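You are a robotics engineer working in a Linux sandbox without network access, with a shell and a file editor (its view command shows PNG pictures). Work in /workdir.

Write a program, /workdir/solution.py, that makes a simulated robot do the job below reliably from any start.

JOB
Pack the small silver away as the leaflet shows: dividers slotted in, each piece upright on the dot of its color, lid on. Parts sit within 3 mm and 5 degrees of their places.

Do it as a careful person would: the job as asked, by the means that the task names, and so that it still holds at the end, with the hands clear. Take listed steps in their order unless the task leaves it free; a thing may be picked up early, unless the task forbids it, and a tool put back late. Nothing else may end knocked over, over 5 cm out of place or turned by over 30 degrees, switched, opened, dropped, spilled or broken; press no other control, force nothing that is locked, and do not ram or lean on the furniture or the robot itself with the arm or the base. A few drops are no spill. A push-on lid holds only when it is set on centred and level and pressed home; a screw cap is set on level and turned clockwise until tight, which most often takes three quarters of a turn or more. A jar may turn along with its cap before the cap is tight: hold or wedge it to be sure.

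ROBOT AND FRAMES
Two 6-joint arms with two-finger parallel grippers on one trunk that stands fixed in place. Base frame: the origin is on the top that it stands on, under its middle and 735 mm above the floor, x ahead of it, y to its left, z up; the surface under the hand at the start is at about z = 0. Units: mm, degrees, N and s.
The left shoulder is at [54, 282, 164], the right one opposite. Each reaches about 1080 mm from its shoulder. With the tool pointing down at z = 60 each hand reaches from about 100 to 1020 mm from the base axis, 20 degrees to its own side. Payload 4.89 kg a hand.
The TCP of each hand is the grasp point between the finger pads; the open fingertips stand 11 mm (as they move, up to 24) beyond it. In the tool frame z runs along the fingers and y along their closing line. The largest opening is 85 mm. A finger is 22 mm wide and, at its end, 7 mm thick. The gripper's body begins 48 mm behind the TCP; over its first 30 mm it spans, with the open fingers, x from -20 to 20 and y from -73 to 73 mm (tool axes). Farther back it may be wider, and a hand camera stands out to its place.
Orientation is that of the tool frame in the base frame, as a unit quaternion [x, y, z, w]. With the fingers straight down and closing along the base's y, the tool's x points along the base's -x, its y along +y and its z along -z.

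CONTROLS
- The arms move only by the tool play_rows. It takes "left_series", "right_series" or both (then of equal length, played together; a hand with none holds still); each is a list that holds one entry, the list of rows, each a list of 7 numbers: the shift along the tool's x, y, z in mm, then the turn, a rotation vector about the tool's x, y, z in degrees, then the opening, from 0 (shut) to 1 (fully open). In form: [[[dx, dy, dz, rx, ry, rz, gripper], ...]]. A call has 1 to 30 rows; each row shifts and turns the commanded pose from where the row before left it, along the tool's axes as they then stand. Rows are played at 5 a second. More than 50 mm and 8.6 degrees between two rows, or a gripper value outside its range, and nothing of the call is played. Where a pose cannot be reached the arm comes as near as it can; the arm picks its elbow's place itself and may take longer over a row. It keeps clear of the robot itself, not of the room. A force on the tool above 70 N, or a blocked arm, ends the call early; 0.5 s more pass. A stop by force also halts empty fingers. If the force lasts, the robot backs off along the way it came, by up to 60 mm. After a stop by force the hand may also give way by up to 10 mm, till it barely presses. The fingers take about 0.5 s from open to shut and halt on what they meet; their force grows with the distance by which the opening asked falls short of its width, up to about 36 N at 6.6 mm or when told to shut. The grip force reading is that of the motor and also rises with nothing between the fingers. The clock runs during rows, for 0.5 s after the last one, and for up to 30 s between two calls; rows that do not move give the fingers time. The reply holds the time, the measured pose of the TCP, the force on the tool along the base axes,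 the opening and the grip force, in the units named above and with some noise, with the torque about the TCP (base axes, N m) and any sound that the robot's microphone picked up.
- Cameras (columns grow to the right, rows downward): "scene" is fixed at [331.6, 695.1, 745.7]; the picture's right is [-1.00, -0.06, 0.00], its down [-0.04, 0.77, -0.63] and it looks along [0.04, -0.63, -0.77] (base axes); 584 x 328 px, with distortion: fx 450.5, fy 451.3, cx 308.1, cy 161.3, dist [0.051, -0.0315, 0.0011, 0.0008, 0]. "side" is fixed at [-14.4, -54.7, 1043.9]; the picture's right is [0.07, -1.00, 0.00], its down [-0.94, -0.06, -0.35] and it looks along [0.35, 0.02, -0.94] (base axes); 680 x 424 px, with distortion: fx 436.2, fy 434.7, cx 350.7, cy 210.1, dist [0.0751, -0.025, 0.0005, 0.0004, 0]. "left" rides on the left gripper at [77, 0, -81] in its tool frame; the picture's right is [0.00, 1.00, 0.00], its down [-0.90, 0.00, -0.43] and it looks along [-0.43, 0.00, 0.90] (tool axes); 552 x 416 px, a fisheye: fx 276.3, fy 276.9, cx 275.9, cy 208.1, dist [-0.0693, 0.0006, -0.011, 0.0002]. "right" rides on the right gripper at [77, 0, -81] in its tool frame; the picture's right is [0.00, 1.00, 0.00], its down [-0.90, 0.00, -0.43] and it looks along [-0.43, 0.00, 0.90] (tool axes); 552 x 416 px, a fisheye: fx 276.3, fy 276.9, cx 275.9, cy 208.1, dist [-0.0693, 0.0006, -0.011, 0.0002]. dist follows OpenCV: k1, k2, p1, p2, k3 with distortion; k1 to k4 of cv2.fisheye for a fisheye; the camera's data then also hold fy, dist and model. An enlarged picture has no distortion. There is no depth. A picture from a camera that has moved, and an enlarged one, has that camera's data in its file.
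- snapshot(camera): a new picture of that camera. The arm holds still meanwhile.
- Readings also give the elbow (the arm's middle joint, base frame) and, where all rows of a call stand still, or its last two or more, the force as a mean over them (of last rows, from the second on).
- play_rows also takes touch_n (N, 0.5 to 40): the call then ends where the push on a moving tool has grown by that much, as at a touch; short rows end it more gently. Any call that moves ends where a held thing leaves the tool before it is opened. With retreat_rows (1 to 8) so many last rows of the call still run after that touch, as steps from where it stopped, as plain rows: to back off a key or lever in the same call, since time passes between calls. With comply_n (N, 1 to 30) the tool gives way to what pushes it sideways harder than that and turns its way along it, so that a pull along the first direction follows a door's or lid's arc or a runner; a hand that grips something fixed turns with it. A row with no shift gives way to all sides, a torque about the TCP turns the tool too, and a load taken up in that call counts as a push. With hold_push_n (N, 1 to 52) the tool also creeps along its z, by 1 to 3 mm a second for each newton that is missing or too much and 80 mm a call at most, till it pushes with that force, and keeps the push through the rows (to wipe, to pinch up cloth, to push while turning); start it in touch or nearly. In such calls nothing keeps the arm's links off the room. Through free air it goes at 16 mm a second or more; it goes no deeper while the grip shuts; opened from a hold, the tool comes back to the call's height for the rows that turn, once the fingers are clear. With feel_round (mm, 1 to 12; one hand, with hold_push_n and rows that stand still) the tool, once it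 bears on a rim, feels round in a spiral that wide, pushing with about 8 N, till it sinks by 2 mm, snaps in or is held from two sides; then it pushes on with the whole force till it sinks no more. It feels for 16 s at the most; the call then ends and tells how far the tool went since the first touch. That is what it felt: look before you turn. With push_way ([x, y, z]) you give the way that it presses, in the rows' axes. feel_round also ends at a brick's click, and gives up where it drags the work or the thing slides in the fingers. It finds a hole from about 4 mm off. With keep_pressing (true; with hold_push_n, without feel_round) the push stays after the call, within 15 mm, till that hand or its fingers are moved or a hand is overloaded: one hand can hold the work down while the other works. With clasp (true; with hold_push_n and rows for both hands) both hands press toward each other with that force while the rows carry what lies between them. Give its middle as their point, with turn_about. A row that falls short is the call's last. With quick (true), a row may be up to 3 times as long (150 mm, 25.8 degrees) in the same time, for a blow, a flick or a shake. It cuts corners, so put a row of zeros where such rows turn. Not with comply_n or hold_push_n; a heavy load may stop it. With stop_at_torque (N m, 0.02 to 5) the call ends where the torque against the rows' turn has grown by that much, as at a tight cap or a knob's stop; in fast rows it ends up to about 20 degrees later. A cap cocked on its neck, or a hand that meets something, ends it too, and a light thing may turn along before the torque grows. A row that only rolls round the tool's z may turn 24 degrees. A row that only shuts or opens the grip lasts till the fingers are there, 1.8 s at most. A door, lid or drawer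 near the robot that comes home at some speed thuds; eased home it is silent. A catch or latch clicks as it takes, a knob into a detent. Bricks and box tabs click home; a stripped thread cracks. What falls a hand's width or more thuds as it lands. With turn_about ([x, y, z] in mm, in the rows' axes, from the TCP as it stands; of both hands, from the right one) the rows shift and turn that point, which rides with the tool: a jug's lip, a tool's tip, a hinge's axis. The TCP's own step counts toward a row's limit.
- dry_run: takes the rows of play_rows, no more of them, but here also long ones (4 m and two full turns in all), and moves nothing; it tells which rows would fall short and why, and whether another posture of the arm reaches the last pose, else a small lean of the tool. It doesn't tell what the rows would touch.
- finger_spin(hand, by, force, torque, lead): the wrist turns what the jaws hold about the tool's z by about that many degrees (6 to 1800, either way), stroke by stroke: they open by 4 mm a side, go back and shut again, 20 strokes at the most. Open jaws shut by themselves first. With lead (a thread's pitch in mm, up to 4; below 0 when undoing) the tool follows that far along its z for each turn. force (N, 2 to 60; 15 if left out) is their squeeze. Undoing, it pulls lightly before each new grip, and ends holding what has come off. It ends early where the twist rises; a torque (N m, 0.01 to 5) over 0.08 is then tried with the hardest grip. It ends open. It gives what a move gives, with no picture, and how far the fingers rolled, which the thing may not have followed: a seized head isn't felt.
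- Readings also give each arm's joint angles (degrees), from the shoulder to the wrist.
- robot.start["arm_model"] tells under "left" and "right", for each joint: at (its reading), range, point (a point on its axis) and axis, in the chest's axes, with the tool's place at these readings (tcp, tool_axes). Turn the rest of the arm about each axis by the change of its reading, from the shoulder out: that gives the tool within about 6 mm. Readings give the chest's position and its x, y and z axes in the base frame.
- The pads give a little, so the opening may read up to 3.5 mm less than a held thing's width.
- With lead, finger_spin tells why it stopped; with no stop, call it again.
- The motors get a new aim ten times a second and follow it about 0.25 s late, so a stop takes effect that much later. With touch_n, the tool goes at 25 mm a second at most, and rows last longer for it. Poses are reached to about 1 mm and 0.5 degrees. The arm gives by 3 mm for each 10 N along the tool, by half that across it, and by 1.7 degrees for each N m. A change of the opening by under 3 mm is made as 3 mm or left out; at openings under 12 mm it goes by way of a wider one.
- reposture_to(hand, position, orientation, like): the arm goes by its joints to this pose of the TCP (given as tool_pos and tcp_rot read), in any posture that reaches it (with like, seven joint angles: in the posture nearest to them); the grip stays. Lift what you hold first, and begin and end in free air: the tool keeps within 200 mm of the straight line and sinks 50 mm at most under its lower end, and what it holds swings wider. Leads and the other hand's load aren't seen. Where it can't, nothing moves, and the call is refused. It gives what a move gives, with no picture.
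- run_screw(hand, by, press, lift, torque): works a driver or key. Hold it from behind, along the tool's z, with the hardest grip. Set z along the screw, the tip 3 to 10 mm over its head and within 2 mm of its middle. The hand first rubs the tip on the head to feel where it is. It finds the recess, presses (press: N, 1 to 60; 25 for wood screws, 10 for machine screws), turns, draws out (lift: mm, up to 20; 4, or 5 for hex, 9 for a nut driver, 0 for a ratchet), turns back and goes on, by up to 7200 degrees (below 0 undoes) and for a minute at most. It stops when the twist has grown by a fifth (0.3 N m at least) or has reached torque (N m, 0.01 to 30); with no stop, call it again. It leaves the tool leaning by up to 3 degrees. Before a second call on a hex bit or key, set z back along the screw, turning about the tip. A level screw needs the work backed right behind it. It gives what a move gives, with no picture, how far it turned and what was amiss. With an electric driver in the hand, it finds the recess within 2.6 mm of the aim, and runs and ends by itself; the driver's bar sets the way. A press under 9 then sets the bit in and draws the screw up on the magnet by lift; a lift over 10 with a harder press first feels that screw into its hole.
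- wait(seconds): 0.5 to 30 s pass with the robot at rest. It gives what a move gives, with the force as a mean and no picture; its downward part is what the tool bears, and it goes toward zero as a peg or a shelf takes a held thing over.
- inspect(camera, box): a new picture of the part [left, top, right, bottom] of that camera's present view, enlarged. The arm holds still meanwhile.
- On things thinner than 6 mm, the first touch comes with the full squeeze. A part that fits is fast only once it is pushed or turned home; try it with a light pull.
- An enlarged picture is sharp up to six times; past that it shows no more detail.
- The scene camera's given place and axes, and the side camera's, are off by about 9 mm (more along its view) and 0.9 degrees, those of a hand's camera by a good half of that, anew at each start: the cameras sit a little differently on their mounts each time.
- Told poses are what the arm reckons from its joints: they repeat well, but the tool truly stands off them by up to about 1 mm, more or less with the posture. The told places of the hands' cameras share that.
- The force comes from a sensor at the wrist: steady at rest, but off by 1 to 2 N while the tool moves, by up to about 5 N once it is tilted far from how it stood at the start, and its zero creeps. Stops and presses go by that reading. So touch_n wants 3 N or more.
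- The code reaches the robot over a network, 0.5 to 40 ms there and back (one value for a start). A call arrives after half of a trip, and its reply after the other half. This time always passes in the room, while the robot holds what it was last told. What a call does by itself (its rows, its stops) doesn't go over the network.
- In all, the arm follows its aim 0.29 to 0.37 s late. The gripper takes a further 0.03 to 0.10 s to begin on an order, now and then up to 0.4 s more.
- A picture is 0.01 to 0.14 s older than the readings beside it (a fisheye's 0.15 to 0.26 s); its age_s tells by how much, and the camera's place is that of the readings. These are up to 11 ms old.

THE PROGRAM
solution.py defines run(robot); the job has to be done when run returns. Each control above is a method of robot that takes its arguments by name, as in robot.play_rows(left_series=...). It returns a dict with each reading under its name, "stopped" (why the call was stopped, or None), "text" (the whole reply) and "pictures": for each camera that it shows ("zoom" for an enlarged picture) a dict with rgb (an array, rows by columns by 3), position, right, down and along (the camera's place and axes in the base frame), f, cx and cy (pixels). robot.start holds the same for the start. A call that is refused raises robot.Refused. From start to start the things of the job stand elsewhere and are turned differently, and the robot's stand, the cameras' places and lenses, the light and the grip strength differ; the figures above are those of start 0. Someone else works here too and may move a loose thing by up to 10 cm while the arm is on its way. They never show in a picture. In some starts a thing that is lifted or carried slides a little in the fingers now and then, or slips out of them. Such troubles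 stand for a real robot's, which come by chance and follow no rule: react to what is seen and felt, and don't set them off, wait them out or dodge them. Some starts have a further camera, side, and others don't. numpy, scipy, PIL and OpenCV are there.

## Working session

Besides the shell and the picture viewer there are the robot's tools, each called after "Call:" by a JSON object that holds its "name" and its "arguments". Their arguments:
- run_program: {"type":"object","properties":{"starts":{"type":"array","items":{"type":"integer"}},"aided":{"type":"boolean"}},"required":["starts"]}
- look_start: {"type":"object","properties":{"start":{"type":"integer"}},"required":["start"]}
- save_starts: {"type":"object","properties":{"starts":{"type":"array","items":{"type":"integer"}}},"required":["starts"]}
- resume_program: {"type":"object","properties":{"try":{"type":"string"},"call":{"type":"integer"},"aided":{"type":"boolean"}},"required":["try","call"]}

Start 0 reads:
time: 0.0
left_tool_pos: [563.9, 264.8, 356.0]
left_tcp_rot: [0.0, 1.0, 0.0, 0.0]
left_wrist_force: [0.0, 0.0, 0.0]
left_torque: [0.0, 0.0, 0.0]
left_opening: 85.1
left_grip_force: 0.0
left_joint angles: [2.4, 2.4, 0.0, 86.2, 88.7, 90.0, 2.3]
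left_elbow: [78.0, 411.9, 589.0]
right_tool_pos: [492.6, -267.7, 340.6]
right_tcp_rot: [0.001, 1.0, 0.001, 0.0]
right_wrist_force: [0.0, 0.0, 0.0]
right_torque: [0.0, 0.0, 0.0]
right_opening: 85.1
right_grip_force: 0.1
right_joint angles: [2.4, -7.2, 0.0, 97.7, 90.4, 89.9, 2.5]
right_elbow: [6.1, -415.0, 586.1]
chest position: [0.1, 0.0, 164.1]
chest axes: [[1.0, 0.0, 0.0], [0.0, 1.0, 0.0], [0.0, 0.0, 1.0]]
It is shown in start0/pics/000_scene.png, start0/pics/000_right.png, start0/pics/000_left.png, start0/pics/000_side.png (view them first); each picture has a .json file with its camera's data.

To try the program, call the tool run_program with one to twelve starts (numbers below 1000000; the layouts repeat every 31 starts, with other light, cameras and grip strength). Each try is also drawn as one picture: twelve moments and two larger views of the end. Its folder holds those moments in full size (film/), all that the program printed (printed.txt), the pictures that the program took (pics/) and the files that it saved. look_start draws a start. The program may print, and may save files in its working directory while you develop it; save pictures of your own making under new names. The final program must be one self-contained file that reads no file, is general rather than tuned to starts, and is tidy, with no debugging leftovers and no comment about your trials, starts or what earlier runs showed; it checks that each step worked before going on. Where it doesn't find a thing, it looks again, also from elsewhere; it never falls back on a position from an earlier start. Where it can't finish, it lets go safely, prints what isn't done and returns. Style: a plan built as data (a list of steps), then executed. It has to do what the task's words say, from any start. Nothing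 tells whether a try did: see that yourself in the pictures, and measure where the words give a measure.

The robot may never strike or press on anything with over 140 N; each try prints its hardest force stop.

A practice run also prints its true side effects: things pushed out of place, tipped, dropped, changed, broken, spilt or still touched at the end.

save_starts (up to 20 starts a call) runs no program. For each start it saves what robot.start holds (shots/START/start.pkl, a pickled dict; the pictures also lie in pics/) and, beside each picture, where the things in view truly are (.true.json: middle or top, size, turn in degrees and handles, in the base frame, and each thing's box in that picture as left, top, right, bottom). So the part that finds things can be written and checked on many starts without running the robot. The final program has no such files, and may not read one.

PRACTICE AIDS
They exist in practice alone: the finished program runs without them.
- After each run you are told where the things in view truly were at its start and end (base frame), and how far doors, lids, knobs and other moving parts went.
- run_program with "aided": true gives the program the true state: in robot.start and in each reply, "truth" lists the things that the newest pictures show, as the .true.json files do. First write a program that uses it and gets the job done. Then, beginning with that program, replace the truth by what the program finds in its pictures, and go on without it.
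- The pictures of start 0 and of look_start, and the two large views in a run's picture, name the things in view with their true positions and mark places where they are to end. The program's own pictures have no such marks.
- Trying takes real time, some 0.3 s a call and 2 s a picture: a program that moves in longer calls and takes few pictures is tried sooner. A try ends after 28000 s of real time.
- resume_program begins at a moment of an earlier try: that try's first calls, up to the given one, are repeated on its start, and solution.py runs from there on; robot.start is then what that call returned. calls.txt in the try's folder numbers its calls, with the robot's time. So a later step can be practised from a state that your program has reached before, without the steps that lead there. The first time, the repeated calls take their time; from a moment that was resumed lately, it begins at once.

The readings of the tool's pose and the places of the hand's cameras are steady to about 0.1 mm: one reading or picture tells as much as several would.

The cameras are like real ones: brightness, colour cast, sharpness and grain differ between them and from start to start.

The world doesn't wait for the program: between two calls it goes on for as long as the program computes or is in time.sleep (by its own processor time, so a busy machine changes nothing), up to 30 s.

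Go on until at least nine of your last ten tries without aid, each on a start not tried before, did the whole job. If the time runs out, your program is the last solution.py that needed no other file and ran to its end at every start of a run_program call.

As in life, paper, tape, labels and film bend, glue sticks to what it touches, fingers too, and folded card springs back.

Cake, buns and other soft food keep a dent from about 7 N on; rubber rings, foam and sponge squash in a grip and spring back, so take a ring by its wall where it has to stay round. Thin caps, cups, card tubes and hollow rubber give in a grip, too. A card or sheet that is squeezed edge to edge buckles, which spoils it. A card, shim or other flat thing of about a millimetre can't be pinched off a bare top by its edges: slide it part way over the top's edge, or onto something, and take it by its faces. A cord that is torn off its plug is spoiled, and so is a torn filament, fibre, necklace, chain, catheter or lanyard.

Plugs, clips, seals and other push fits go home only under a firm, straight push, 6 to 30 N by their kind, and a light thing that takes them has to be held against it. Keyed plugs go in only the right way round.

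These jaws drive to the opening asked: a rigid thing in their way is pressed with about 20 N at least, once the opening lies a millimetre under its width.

```bash
cd /workdir; ls -laR . | head -60; cat start0/pics/*.json; nproc; free -g; python -c "import cv2,scipy,numpy;print(cv2.__version__,scipy.__version__,numpy.__version__)"
```

```text
.:
total 16
drwxr-xr-x  4 agent agent 4096 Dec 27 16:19 .
drwxr-xr-x 22 root  root  4096 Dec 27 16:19 ..
drwxr-xr-x  2 agent agent 4096 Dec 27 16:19 pics
drwxr-xr-x  3 agent agent 4096 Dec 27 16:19 start0

./pics:
total 8
drwxr-xr-x 2 agent agent 4096 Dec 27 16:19 .
drwxr-xr-x 4 agent agent 4096 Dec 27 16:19 ..

./start0:
total 12
drwxr-xr-x 3 agent agent 4096 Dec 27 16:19 .
drwxr-xr-x 4 agent agent 4096 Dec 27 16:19 ..
drwxr-xr-x 2 agent agent 4096 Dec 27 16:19 pics

./start0/pics:
total 1412
drwxr-xr-x 2 agent agent   4096 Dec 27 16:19 .
drwxr-xr-x 3 agent agent   4096 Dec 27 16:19 ..
-rw-r--r-- 1 agent agent    269 Jan  1  1970 000_left.json
-rw-r--r-- 1 agent agent 363100 Jan  1  1970 000_left.png
-rw-r--r-- 1 agent agent    267 Jan  1  1970 000_right.json
-rw-r--r-- 1 agent agent 360394 Jan  1  1970 000_right.png
-rw-r--r-- 1 agent agent    273 Jan  1  1970 000_scene.json
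-rw-r--r-- 1 agent agent 302506 Jan  1  1970 000_scene.png
-rw-r--r-- 1 agent agent    273 Jan  1  1970 000_side.json
-rw-r--r-- 1 agent agent 390786 Jan  1  1970 000_side.png
{"position": [487.9, 265.0, 437.0], "right": [0.0005, 1.0, -0.0008], "down": [0.9025, -0.0002, 0.4306], "along": [0.4306, -0.0008, -0.9025], "f": 276.3, "cx": 275.9, "cy": 208.1, "fy": 276.9, "dist": [-0.0693, 0.0006, -0.011, 0.0002], "model": "fisheye", "age_s": 0.25}{"position": [415.4, -267.1, 421.8], "right": [0.0016, 1.0, 0.0009], "down": [0.9027, -0.0019, 0.4303], "along": [0.4303, 0.0001, -0.9027], "f": 276.3, "cx": 275.9, "cy": 208.1, "fy": 276.9, "dist": [-0.0693, 0.0006, -0.011, 0.0002], "model": "fisheye", "age_s": 0.2}{"position": [331.6, 695.1, 745.7], "right": [-0.9984, -0.0572, 0.0], "down": [-0.0443, 0.7725, -0.6334], "along": [0.0362, -0.6324, -0.7738], "f": 450.5, "cx": 308.1, "cy": 161.3, "fy": 451.3, "dist": [0.051, -0.0315, 0.0011, 0.0008, 0], "model": "radial", "age_s": 0.074}{"position": [-14.4, -54.7, 1043.9], "right": [0.0658, -0.9978, 0.0], "down": [-0.9362, -0.0617, -0.3461], "along": [0.3453, 0.0228, -0.9382], "f": 436.2, "cx": 350.7, "cy": 210.1, "fy": 434.7, "dist": [0.0751, -0.025, 0.0005, 0.0004, 0], "model": "radial", "age_s": 0.071}2
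               total        used        free      shared  buff/cache   available
Mem:               3           0           3           0           0           3
Swap:              0           0           0
4.12.0 1.16.1 2.3.5
```

View /workdir/start0/pics/000_scene.png

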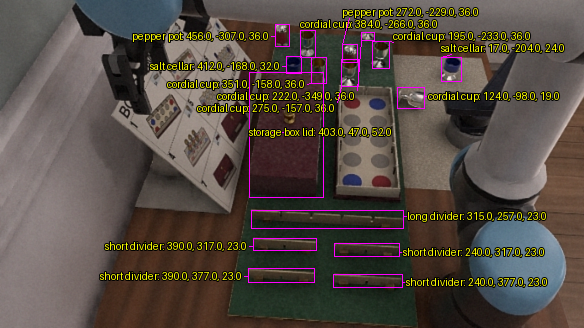

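View /workdir/start0/pics/000_side.png

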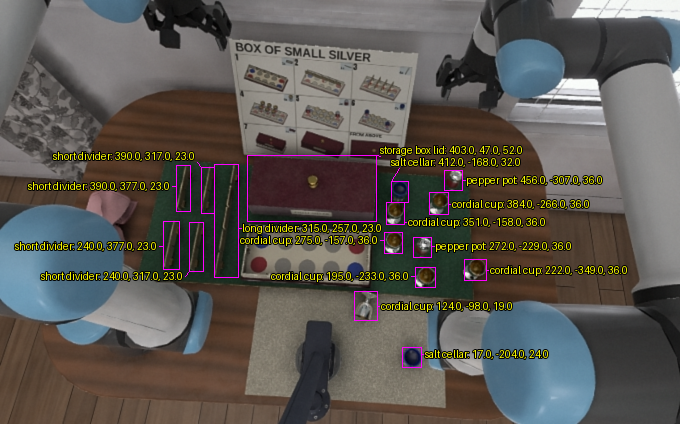

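View /workdir/start0/pics/000_left.png

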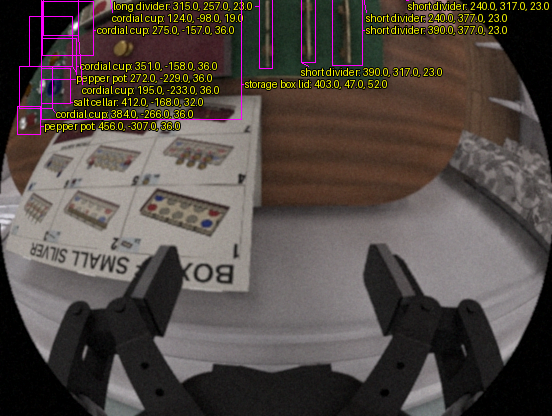

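View /workdir/start0/pics/000_right.png

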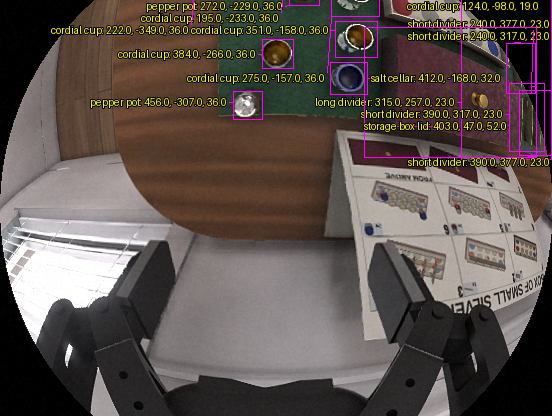

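Call:
{"name": "save_starts", "arguments": {"starts": [0,1,2,3,4,5,6,7,8,9,10,11,12,13,14,15]}}

```text
shots/0: start.pkl, pics/000_scene.true.json, pics/000_right.true.json, pics/000_left.true.json, pics/000_side.true.json
shots/1: start.pkl, pics/000_scene.true.json, pics/000_right.true.json, pics/000_left.true.json, pics/000_side.true.json
shots/2: start.pkl, pics/000_scene.true.json, pics/000_right.true.json, pics/000_left.true.json, pics/000_side.true.json
shots/3: start.pkl, pics/000_scene.true.json, pics/000_right.true.json, pics/000_left.true.json, pics/000_side.true.json
shots/4: start.pkl, pics/000_scene.true.json, pics/000_right.true.json, pics/000_left.true.json, pics/000_side.true.json
shots/5: start.pkl, pics/000_scene.true.json, pics/000_right.true.json, pics/000_left.true.json, pics/000_side.true.json
shots/6: start.pkl, pics/000_scene.true.json, pics/000_right.true.json, pics/000_left.true.json, pics/000_side.true.json
shots/7: start.pkl, pics/000_scene.true.json, pics/000_right.true.json, pics/000_left.true.json, pics/000_side.true.json
shots/8: start.pkl, pics/000_scene.true.json, pics/000_right.true.json, pics/000_left.true.json, pics/000_side.true.json
shots/9: start.pkl, pics/000_scene.true.json, pics/000_right.true.json, pics/000_left.true.json, pics/000_side.true.json
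shots/10: start.pkl, pics/000_scene.true.json, pics/000_right.true.json, pics/000_left.true.json, pics/000_side.true.json
shots/11: start.pkl, pics/000_scene.true.json, pics/000_right.true.json, pics/000_left.true.json, pics/000_side.true.json
shots/12: start.pkl, pics/000_scene.true.json, pics/000_right.true.json, pics/000_left.true.json, pics/000_side.true.json
shots/13: start.pkl, pics/000_scene.true.json, pics/000_right.true.json, pics/000_left.true.json, pics/000_side.true.json
shots/14: start.pkl, pics/000_scene.true.json, pics/000_right.true.json, pics/000_left.true.json, pics/000_side.true.json
shots/15: start.pkl, pics/000_scene.true.json, pics/000_right.true.json, pics/000_left.true.json, pics/000_side.true.json
```

```bash
cd /workdir; ls shots/0 shots/0/pics; cat shots/0/pics/000_side.true.json; echo; python -c "
import pickle
d=pickle.load(open('shots/0/start.pkl','rb'))
for k,v in d.items():
    if k=='pictures':
        for c,p in v.items(): print(c,{a:(b.shape if hasattr(b,'shape') and b.ndim==3 else b) for a,b in p.items()})
    else: print(k,repr(v))
"
```

```text
shots/0:
pics
start.pkl

shots/0/pics:
000_left.json
000_left.png
000_left.true.json
000_right.json
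000_right.png
000_right.true.json
000_scene.json
000_scene.png
000_scene.true.json
000_side.json
000_side.png
000_side.true.json
{"time_s": 0.0, "things": [{"name": "long divider", "centre": [315.0, 257.0, 23.0], "size": [288.0, 3.0, 30.0], "yaw": 0.0, "tilt": 0, "foot_top_z": [8.0, 38.0], "box": [214, 164, 238, 277]}, {"name": "short divider", "centre": [240.0, 317.0, 23.0], "size": [114.0, 3.0, 30.0], "yaw": 0.0, "tilt": 0, "foot_top_z": [8.0, 38.0], "box": [189, 222, 203, 271]}, {"name": "short divider", "centre": [240.0, 377.0, 23.0], "size": [114.0, 3.0, 30.0], "yaw": 0.0, "tilt": 0, "foot_top_z": [8.0, 38.0], "box": [163, 221, 179, 269]}, {"name": "short divider", "centre": [390.0, 317.0, 23.0], "size": [114.0, 3.0, 30.0], "yaw": 0.0, "tilt": 0, "foot_top_z": [8.0, 38.0], "box": [201, 167, 214, 213]}, {"name": "short divider", "centre": [390.0, 377.0, 23.0], "size": [114.0, 3.0, 30.0], "yaw": 0.0, "tilt": 0, "foot_top_z": [8.0, 38.0], "box": [176, 165, 190, 211]}, {"name": "salt cellar", "centre": [17.0, -204.0, 24.0], "size": [39.0, 39.0, 47.0], "yaw": 162.0, "tilt": 0, "foot_top_z": [0.0, 47.0], "box": [402, 347, 421, 367]}, {"name": "cordial cup", "centre": [124.0, -98.0, 19.0], "size": [38.0, 38.0, 56.0], "yaw": 73.0, "tilt": 89, "foot_top_z": [-8.0, 45.0], "box": [354, 291, 377, 320]}, {"name": "cordial cup", "centre": [384.0, -266.0, 36.0], "size": [38.0, 38.0, 56.0], "yaw": -84.0, "tilt": 0, "foot_top_z": [8.0, 64.0], "box": [429, 192, 448, 214]}, {"name": "cordial cup", "centre": [351.0, -158.0, 36.0], "size": [38.0, 38.0, 56.0], "yaw": -90.0, "tilt": 0, "foot_top_z": [8.0, 64.0], "box": [386, 202, 404, 224]}, {"name": "pepper pot", "centre": [272.0, -229.0, 36.0], "size": [38.0, 38.0, 56.0], "yaw": -135.0, "tilt": 0, "foot_top_z": [8.0, 64.0], "box": [413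, 237, 431, 257]}, {"name": "pepper pot", "centre": [456.0, -307.0, 36.0], "size": [38.0, 38.0, 56.0], "yaw": 31.0, "tilt": 0, "foot_top_z": [8.0, 64.0], "box": [444, 170, 462, 190]}, {"name": "cordial cup", "centre": [195.0, -233.0, 36.0], "size": [38.0, 38.0, 56.0], "yaw": -90.0, "tilt": 0, "foot_top_z": [8.0, 64.0], "box": [415, 267, 435, 287]}, {"name": "cordial cup", "centre": [222.0, -349.0, 36.0], "size": [38.0, 38.0, 56.0], "yaw": -117.0, "tilt": 0, "foot_top_z": [8.0, 64.0], "box": [464, 259, 486, 280]}, {"name": "cordial cup", "centre": [275.0, -157.0, 36.0], "size": [38.0, 38.0, 56.0], "yaw": -24.0, "tilt": 0, "foot_top_z": [8.0, 64.0], "box": [384, 232, 402, 253]}, {"name": "salt cellar", "centre": [412.0, -168.0, 32.0], "size": [39.0, 39.0, 47.0], "yaw": 82.0, "tilt": 0, "foot_top_z": [8.0, 55.0], "box": [391, 181, 408, 202]}, {"name": "storage box lid", "centre": [403.0, 47.0, 52.0], "size": [306.0, 132.0, 88.0], "yaw": -90.0, "tilt": 0, "foot_top_z": [8.0, 96.0], "box": [247, 155, 376, 221]}]}
stopped None
text 'time: 0.0\nleft_tool_pos: [563.9, 264.8, 356.0]\nleft_tcp_rot: [0.0, 1.0, 0.0, 0.0]\nleft_wrist_force: [0.0, 0.0, 0.0]\nleft_torque: [0.0, 0.0, 0.0]\nleft_opening: 85.1\nleft_grip_force: 0.0\nleft_joint angles: [2.4, 2.4, 0.0, 86.2, 88.7, 90.0, 2.3]\nleft_elbow: [78.0, 411.9, 589.0]\nright_tool_pos: [492.6, -267.7, 340.6]\nright_tcp_rot: [0.001, 1.0, 0.001, 0.0]\nright_wrist_force: [0.0, 0.0, 0.0]\nright_torque: [0.0, 0.0, 0.0]\nright_opening: 85.1\nright_grip_force: 0.1\nright_joint angles: [2.4, -7.2, 0.0, 97.7, 90.4, 89.9, 2.5]\nright_elbow: [6.1, -415.0, 586.1]\nchest position: [0.1, 0.0, 164.1]\nchest axes: [[1.0, 0.0, 0.0], [0.0, 1.0, 0.0], [0.0, 0.0, 1.0]]'
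time 0.0
left_tool_pos [563.9, 264.8, 356.0]
left_tcp_rot [0.0, 1.0, 0.0, 0.0]
left_wrist_force [0.0, 0.0, 0.0]
left_torque [0.0, 0.0, 0.0]
left_opening 85.1
left_grip_force 0.0
left_joint angles [2.4, 2.4, 0.0, 86.2, 88.7, 90.0, 2.3]
left_elbow [78.0, 411.9, 589.0]
right_tool_pos [492.6, -267.7, 340.6]
right_tcp_rot [0.001, 1.0, 0.001, 0.0]
right_wrist_force [0.0, 0.0, 0.0]
right_torque [0.0, 0.0, 0.0]
right_opening 85.1
right_grip_force 0.1
right_joint angles [2.4, -7.2, 0.0, 97.7, 90.4, 89.9, 2.5]
right_elbow [6.1, -415.0, 586.1]
chest position [0.1, 0.0, 164.1]
chest axes [[1.0, 0.0, 0.0], [0.0, 1.0, 0.0], [0.0, 0.0, 1.0]]
scene {'position': array([331.6, 695.1, 745.7]), 'right': array([-0.9984, -0.0572,  0.    ]), 'down': array([-0.0443,  0.7725, -0.6334]), 'along': array([ 0.0362, -0.6324, -0.7738]), 'f': 450.5, 'cx': 308.1, 'cy': 161.3, 'fy': 451.3, 'dist': array([ 0.051 , -0.0315,  0.0011,  0.0008,  0.    ]), 'model': 'radial', 'age_s': 0.074, 'rgb': (328, 584, 3)}
right {'position': array([ 415.4, -267.1,  421.8]), 'right': array([1.6e-03, 1.0e+00, 9.0e-04]), 'down': array([ 0.9027, -0.0019,  0.4303]), 'along': array([ 4.303e-01,  1.000e-04, -9.027e-01]), 'f': 276.3, 'cx': 275.9, 'cy': 208.1, 'fy': 276.9, 'dist': array([-0.0693,  0.0006, -0.011 ,  0.0002]), 'model': 'fisheye', 'age_s': 0.2, 'rgb': (416, 552, 3)}
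left {'position': array([487.9, 265. , 437. ]), 'right': array([ 5.e-04,  1.e+00, -8.e-04]), 'down': array([ 9.025e-01, -2.000e-04,  4.306e-01]), 'along': array([ 4.306e-01, -8.000e-04, -9.025e-01]), 'f': 276.3, 'cx': 275.9, 'cy': 208.1, 'fy': 276.9, 'dist': array([-0.0693,  0.0006, -0.011 ,  0.0002]), 'model': 'fisheye', 'age_s': 0.25, 'rgb': (416, 552, 3)}
side {'position': array([ -14.4,  -54.7, 1043.9]), 'right': array([ 0.0658, -0.9978,  0.    ]), 'down': array([-0.9362, -0.0617, -0.3461]), 'along': array([ 0.3453,  0.0228, -0.9382]), 'f': 436.2, 'cx': 350.7, 'cy': 210.1, 'fy': 434.7, 'dist': array([ 0.0751, -0.025 ,  0.0005,  0.0004,  0.    ]), 'model': 'radial', 'age_s': 0.071, 'rgb': (424, 680, 3)}
arm_model {'left': {'at': [2.38, 2.41, 0.0, 86.22, 88.66, 89.98, 2.34], 'range': [[-170.0, 170.0], [-95.0, 112.0], [0.0, 0.0], [2.0, 164.0], [-66.0, 273.0], [-170.0, 170.0], [-175.0, 175.0]], 'point': [[60.0, 420.0, 0.0], [54.3, 282.1, 0.0], [54.3, 282.1, 0.0], [77.6, 412.3, 424.7], [469.1, 396.0, 434.1], [463.8, 269.1, 434.1], [563.8, 264.9, 334.1]], 'axis': [[0.0, 0.0, -1.0], [0.0416, 0.9991, 0.0], [0.0, 0.0, 0.0], [0.0416, 0.9991, 0.0], [-0.0416, -0.9991, 0.0], [0.9991, -0.0416, 0.0007], [-0.0007, 0.0004, 1.0]], 'slides': [False, False, False, False, False, False, False], 'tcp': [563.9, 264.8, 192.1], 'tool_axes': [[-1.0, 0.0007, -0.0007], [0.0007, 1.0, -0.0004], [0.0007, -0.0004, -1.0]]}, 'right': {'at': [2.37, -7.23, 0.0, 97.65, 90.45, 89.91, 2.48], 'range': [[-170.0, 170.0], [-95.0, 112.0], [0.0, 0.0], [2.0, 164.0], [-66.0, 273.0], [-170.0, 170.0], [-175.0, 175.0]], 'point': [[60.0, -420.0, 0.0], [54.3, -282.1, 0.0], [54.3, -282.1, 0.0], [6.3, -415.2, 421.7], [397.9, -399.0, 418.8], [392.7, -272.1, 418.8], [492.6, -267.8, 318.8]], 'axis': [[0.0, 0.0, 1.0], [-0.0414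, 0.9991, 0.0], [0.0, 0.0, 0.0], [-0.0414, 0.9991, 0.0], [0.0414, -0.9991, 0.0], [-0.9991, -0.0414, -0.0004], [0.0003, 0.0015, -1.0]], 'slides': [False, False, False, False, False, False, False], 'tcp': [492.7, -267.6, 176.8], 'tool_axes': [[-1.0, 0.0019, -0.0003], [0.0019, 1.0, 0.0015], [0.0003, 0.0015, -1.0]]}}
```

Call:
{"name": "save_starts", "arguments": {"starts": [16,17,18,19,20,21,22,23,24,25,26,27,28,29,30]}}

```text
shots/16: start.pkl, pics/000_scene.true.json, pics/000_right.true.json, pics/000_left.true.json, pics/000_side.true.json
shots/17: start.pkl, pics/000_scene.true.json, pics/000_right.true.json, pics/000_left.true.json, pics/000_side.true.json
shots/18: start.pkl, pics/000_scene.true.json, pics/000_right.true.json, pics/000_left.true.json, pics/000_side.true.json
shots/19: start.pkl, pics/000_scene.true.json, pics/000_right.true.json, pics/000_left.true.json, pics/000_side.true.json
shots/20: start.pkl, pics/000_scene.true.json, pics/000_right.true.json, pics/000_left.true.json, pics/000_side.true.json
shots/21: start.pkl, pics/000_scene.true.json, pics/000_right.true.json, pics/000_left.true.json, pics/000_side.true.json
shots/22: start.pkl, pics/000_scene.true.json, pics/000_right.true.json, pics/000_left.true.json, pics/000_side.true.json
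shots/23: start.pkl, pics/000_scene.true.json, pics/000_right.true.json, pics/000_left.true.json, pics/000_side.true.json
shots/24: start.pkl, pics/000_scene.true.json, pics/000_right.true.json, pics/000_left.true.json, pics/000_side.true.json
shots/25: start.pkl, pics/000_scene.true.json, pics/000_right.true.json, pics/000_left.true.json, pics/000_side.true.json
shots/26: start.pkl, pics/000_scene.true.json, pics/000_right.true.json, pics/000_left.true.json, pics/000_side.true.json
shots/27: start.pkl, pics/000_scene.true.json, pics/000_right.true.json, pics/000_left.true.json, pics/000_side.true.json
shots/28: start.pkl, pics/000_scene.true.json, pics/000_right.true.json, pics/000_left.true.json, pics/000_side.true.json
shots/29: start.pkl, pics/000_scene.true.json, pics/000_right.true.json, pics/000_left.true.json, pics/000_side.true.json
shots/30: start.pkl, pics/000_scene.true.json, pics/000_right.true.json, pics/000_left.true.json, pics/000_side.true.json
```

```bash
cd /workdir; mkdir -p tmp; cat > mont.py <<'E'
import pickle,numpy as np,cv2,json,glob
ims=[]
for s in range(31):
    d=pickle.load(open(f'shots/{s}/start.pkl','rb'))
    p=d['pictures']
    im=p['scene']['rgb']
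    print(s,list(p),im.shape,p['scene']['position'],p['scene']['f'], p['left']['rgb'].shape,p['left']['f'],p['left']['model'], d['left_tool_pos'],d['right_tool_pos'],d['chest position'])
    im=cv2.resize(im,(584,328)).copy()
    cv2.putText(im,str(s),(5,25),0,0.9,(255,255,0),2)
    ims.append(im)
while len(ims)%12: ims.append(ims[0]*0)
for k in range(0,len(ims),12):
    m=np.vstack([np.hstack(ims[k+i*3:k+i*3+3]) for i in range(4)])
    cv2.imwrite(f'tmp/m{k//12}.png',m[...,::-1])
E
python mont.py
```

```text
0 ['scene', 'right', 'left', 'side'] (328, 584, 3) [331.6 695.1 745.7] 450.5 (416, 552, 3) 276.3 fisheye [563.9, 264.8, 356.0] [492.6, -267.7, 340.6] [0.1, 0.0, 164.1]
1 ['scene', 'right', 'left', 'side'] (328, 584, 3) [312.6 774.8 631.4] 397.7 (416, 552, 3) 276.3 fisheye [515.5, 222.3, 265.2] [509.4, -235.0, 271.2] [-0.0, 0.0, 163.9]
2 ['scene', 'right', 'left', 'side'] (328, 584, 3) [378.1 573.5 878.6] 318.5 (416, 552, 3) 276.3 fisheye [546.4, 130.6, 252.1] [571.0, -433.0, 297.9] [0.2, -0.0, 163.9]
3 ['scene', 'right', 'left', 'side'] (328, 584, 3) [  220.  -1122.5   817.8] 450.5 (416, 552, 3) 276.3 fisheye [601.7, 375.7, 269.5] [547.0, -124.4, 308.8] [0.0, 0.0, 163.9]
4 ['scene', 'right', 'left', 'side'] (328, 584, 3) [ 406.8 -769.9  737.5] 450.5 (416, 552, 3) 276.3 fisheye [481.2, 288.7, 290.0] [521.2, -206.4, 342.1] [-0.1, 0.1, 164.0]
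5 ['scene', 'right', 'left', 'side'] (328, 584, 3) [288.6 551.8 942.6] 314.1 (416, 552, 3) 276.3 fisheye [517.0, 219.8, 334.2] [523.8, -201.8, 274.2] [-0.0, 0.2, 164.1]
6 ['scene', 'right', 'left', 'side'] (328, 584, 3) [ -406.5 -1011.8   946.2] 450.5 (416, 552, 3) 276.3 fisheye [558.8, 49.6, 337.5] [590.1, -404.5, 262.7] [0.1, -0.0, 164.0]
7 ['scene', 'right', 'left', 'side'] (328, 584, 3) [173.8 773.2 626.3] 351.6 (416, 552, 3) 276.3 fisheye [530.3, 183.3, 279.4] [506.8, -241.2, 356.2] [-0.0, 0.0, 163.9]
8 ['scene', 'right', 'left', 'side'] (328, 584, 3) [  369.2 -1101.4  1400.9] 450.5 (416, 552, 3) 276.3 fisheye [535.5, 167.2, 289.7] [608.0, -272.7, 286.3] [-0.0, -0.1, 164.0]
9 ['scene', 'right', 'left', 'side'] (328, 584, 3) [  311.6 -1088.2  1395.8] 450.5 (416, 552, 3) 276.3 fisheye [493.7, 265.8, 287.7] [547.9, -117.1, 317.5] [-0.0, 0.1, 164.0]
10 ['scene', 'right', 'left', 'side'] (328, 584, 3) [178.2 762.2 751.8] 448.1 (416, 552, 3) 276.3 fisheye [509.3, 235.1, 351.3] [630.4, -325.5, 309.0] [-0.0, 0.1, 163.9]
11 ['scene', 'right', 'left', 'side'] (328, 584, 3) [307.5 574.6 917.5] 312.0 (416, 552, 3) 276.3 fisheye [532.2, 177.1, 346.2] [536.2, -165.8, 265.3] [0.1, 0.2, 164.1]
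12 ['scene', 'right', 'left', 'side'] (328, 584, 3) [  62.5 -769.9  655. ] 432.7 (416, 552, 3) 276.3 fisheye [497.2, 260.1, 273.2] [556.7, -69.1, 278.9] [0.1, 0.1, 163.9]
13 ['scene', 'right', 'left', 'side'] (328, 584, 3) [ 466.9  726.5 1231. ] 428.2 (416, 552, 3) 276.3 fisheye [608.2, 278.2, 310.5] [515.9, -314.6, 294.6] [0.0, -0.2, 164.1]
14 ['scene', 'right', 'left', 'side'] (328, 584, 3) [ 483.5  595.4 1244.3] 429.1 (416, 552, 3) 276.3 fisheye [552.1, 99.3, 304.4] [499.4, -494.2, 325.2] [0.1, 0.0, 164.0]
15 ['scene', 'right', 'left', 'side'] (328, 584, 3) [348.6 779.5 639.8] 369.8 (416, 552, 3) 276.3 fisheye [517.8, 215.9, 288.7] [530.6, -182.3, 268.6] [0.0, -0.1, 163.9]
16 ['scene', 'right', 'left', 'side'] (328, 584, 3) [ 275.6 1027.9  882.1] 450.5 (416, 552, 3) 276.3 fisheye [616.9, 192.6, 292.9] [602.4, -343.4, 298.1] [0.1, 0.0, 164.0]
17 ['scene', 'right', 'left', 'side'] (328, 584, 3) [-567.9  787.1 1304.6] 450.5 (416, 552, 3) 276.3 fisheye [615.1, 21.6, 251.9] [484.1, -450.3, 297.0] [-0.0, 0.1, 164.0]
18 ['scene', 'right', 'left', 'side'] (328, 584, 3) [480.5 740.8 662.6] 343.5 (416, 552, 3) 276.3 fisheye [513.9, 225.4, 357.2] [498.8, -256.9, 269.6] [0.1, -0.0, 164.0]
19 ['scene', 'right', 'left', 'side'] (328, 584, 3) [-271.9  863.3 1569.3] 450.5 (416, 552, 3) 276.3 fisheye [542.3, 254.6, 332.1] [546.4, -128.1, 314.0] [0.1, 0.1, 164.0]
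20 ['scene', 'right', 'left', 'side'] (328, 584, 3) [308.  513.2 950.3] 346.5 (416, 552, 3) 276.3 fisheye [557.7, 60.7, 327.0] [575.9, -418.4, 247.9] [-0.0, -0.1, 164.1]
21 ['scene', 'right', 'left', 'side'] (328, 584, 3) [234.7 735.  706.7] 375.7 (416, 552, 3) 276.3 fisheye [539.6, 154.1, 316.8] [527.4, -191.5, 280.7] [-0.1, -0.0, 164.0]
22 ['scene', 'right', 'left', 'side'] (328, 584, 3) [372.5 818.  636.5] 401.1 (416, 552, 3) 276.3 fisheye [599.2, 212.2, 256.1] [515.0, -223.1, 257.4] [0.1, -0.0, 164.0]
23 ['scene', 'right', 'left', 'side'] (328, 584, 3) [ 266.4 -711.   774.1] 450.5 (416, 552, 3) 276.3 fisheye [536.3, 165.1, 331.8] [523.8, -201.6, 337.1] [-0.2, -0.0, 164.1]
24 ['scene', 'right', 'left', 'side'] (328, 584, 3) [326.1 740.5 642.2] 385.5 (416, 552, 3) 276.3 fisheye [558.0, 59.4, 331.3] [587.5, -436.2, 277.3] [0.0, -0.1, 163.9]
25 ['scene', 'right', 'left', 'side'] (328, 584, 3) [ 232.  -678.7  764.3] 429.3 (416, 552, 3) 276.3 fisheye [509.7, 234.2, 303.3] [465.3, -95.1, 354.3] [0.1, 0.1, 164.0]
26 ['scene', 'right', 'left', 'side'] (328, 584, 3) [322.5 635.6 731.4] 450.5 (416, 552, 3) 276.3 fisheye [558.7, 54.6, 351.9] [513.2, -282.0, 272.0] [-0.1, -0.1, 164.0]
27 ['scene', 'right', 'left', 'side'] (328, 584, 3) [  61.  -796.4  758.9] 450.5 (416, 552, 3) 276.3 fisheye [549.5, 114.5, 344.4] [533.3, -366.9, 339.5] [0.1, -0.0, 164.2]
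28 ['scene', 'right', 'left', 'side'] (328, 584, 3) [466.8 680.1 692.9] 406.1 (416, 552, 3) 276.3 fisheye [561.5, 6.6, 330.1] [523.6, -593.1, 349.0] [-0.1, -0.0, 164.0]
29 ['scene', 'right', 'left', 'side'] (328, 584, 3) [ 424.3  640.3 1248.5] 419.1 (416, 552, 3) 276.3 fisheye [558.8, 52.3, 354.9] [500.8, -406.8, 264.5] [-0.0, -0.2, 164.0]
30 ['scene', 'right', 'left', 'side'] (328, 584, 3) [  24.6 -882.3  635.9] 374.8 (416, 552, 3) 276.3 fisheye [557.3, 64.5, 320.0] [532.2, -417.3, 250.8] [0.1, 0.1, 164.1]
```

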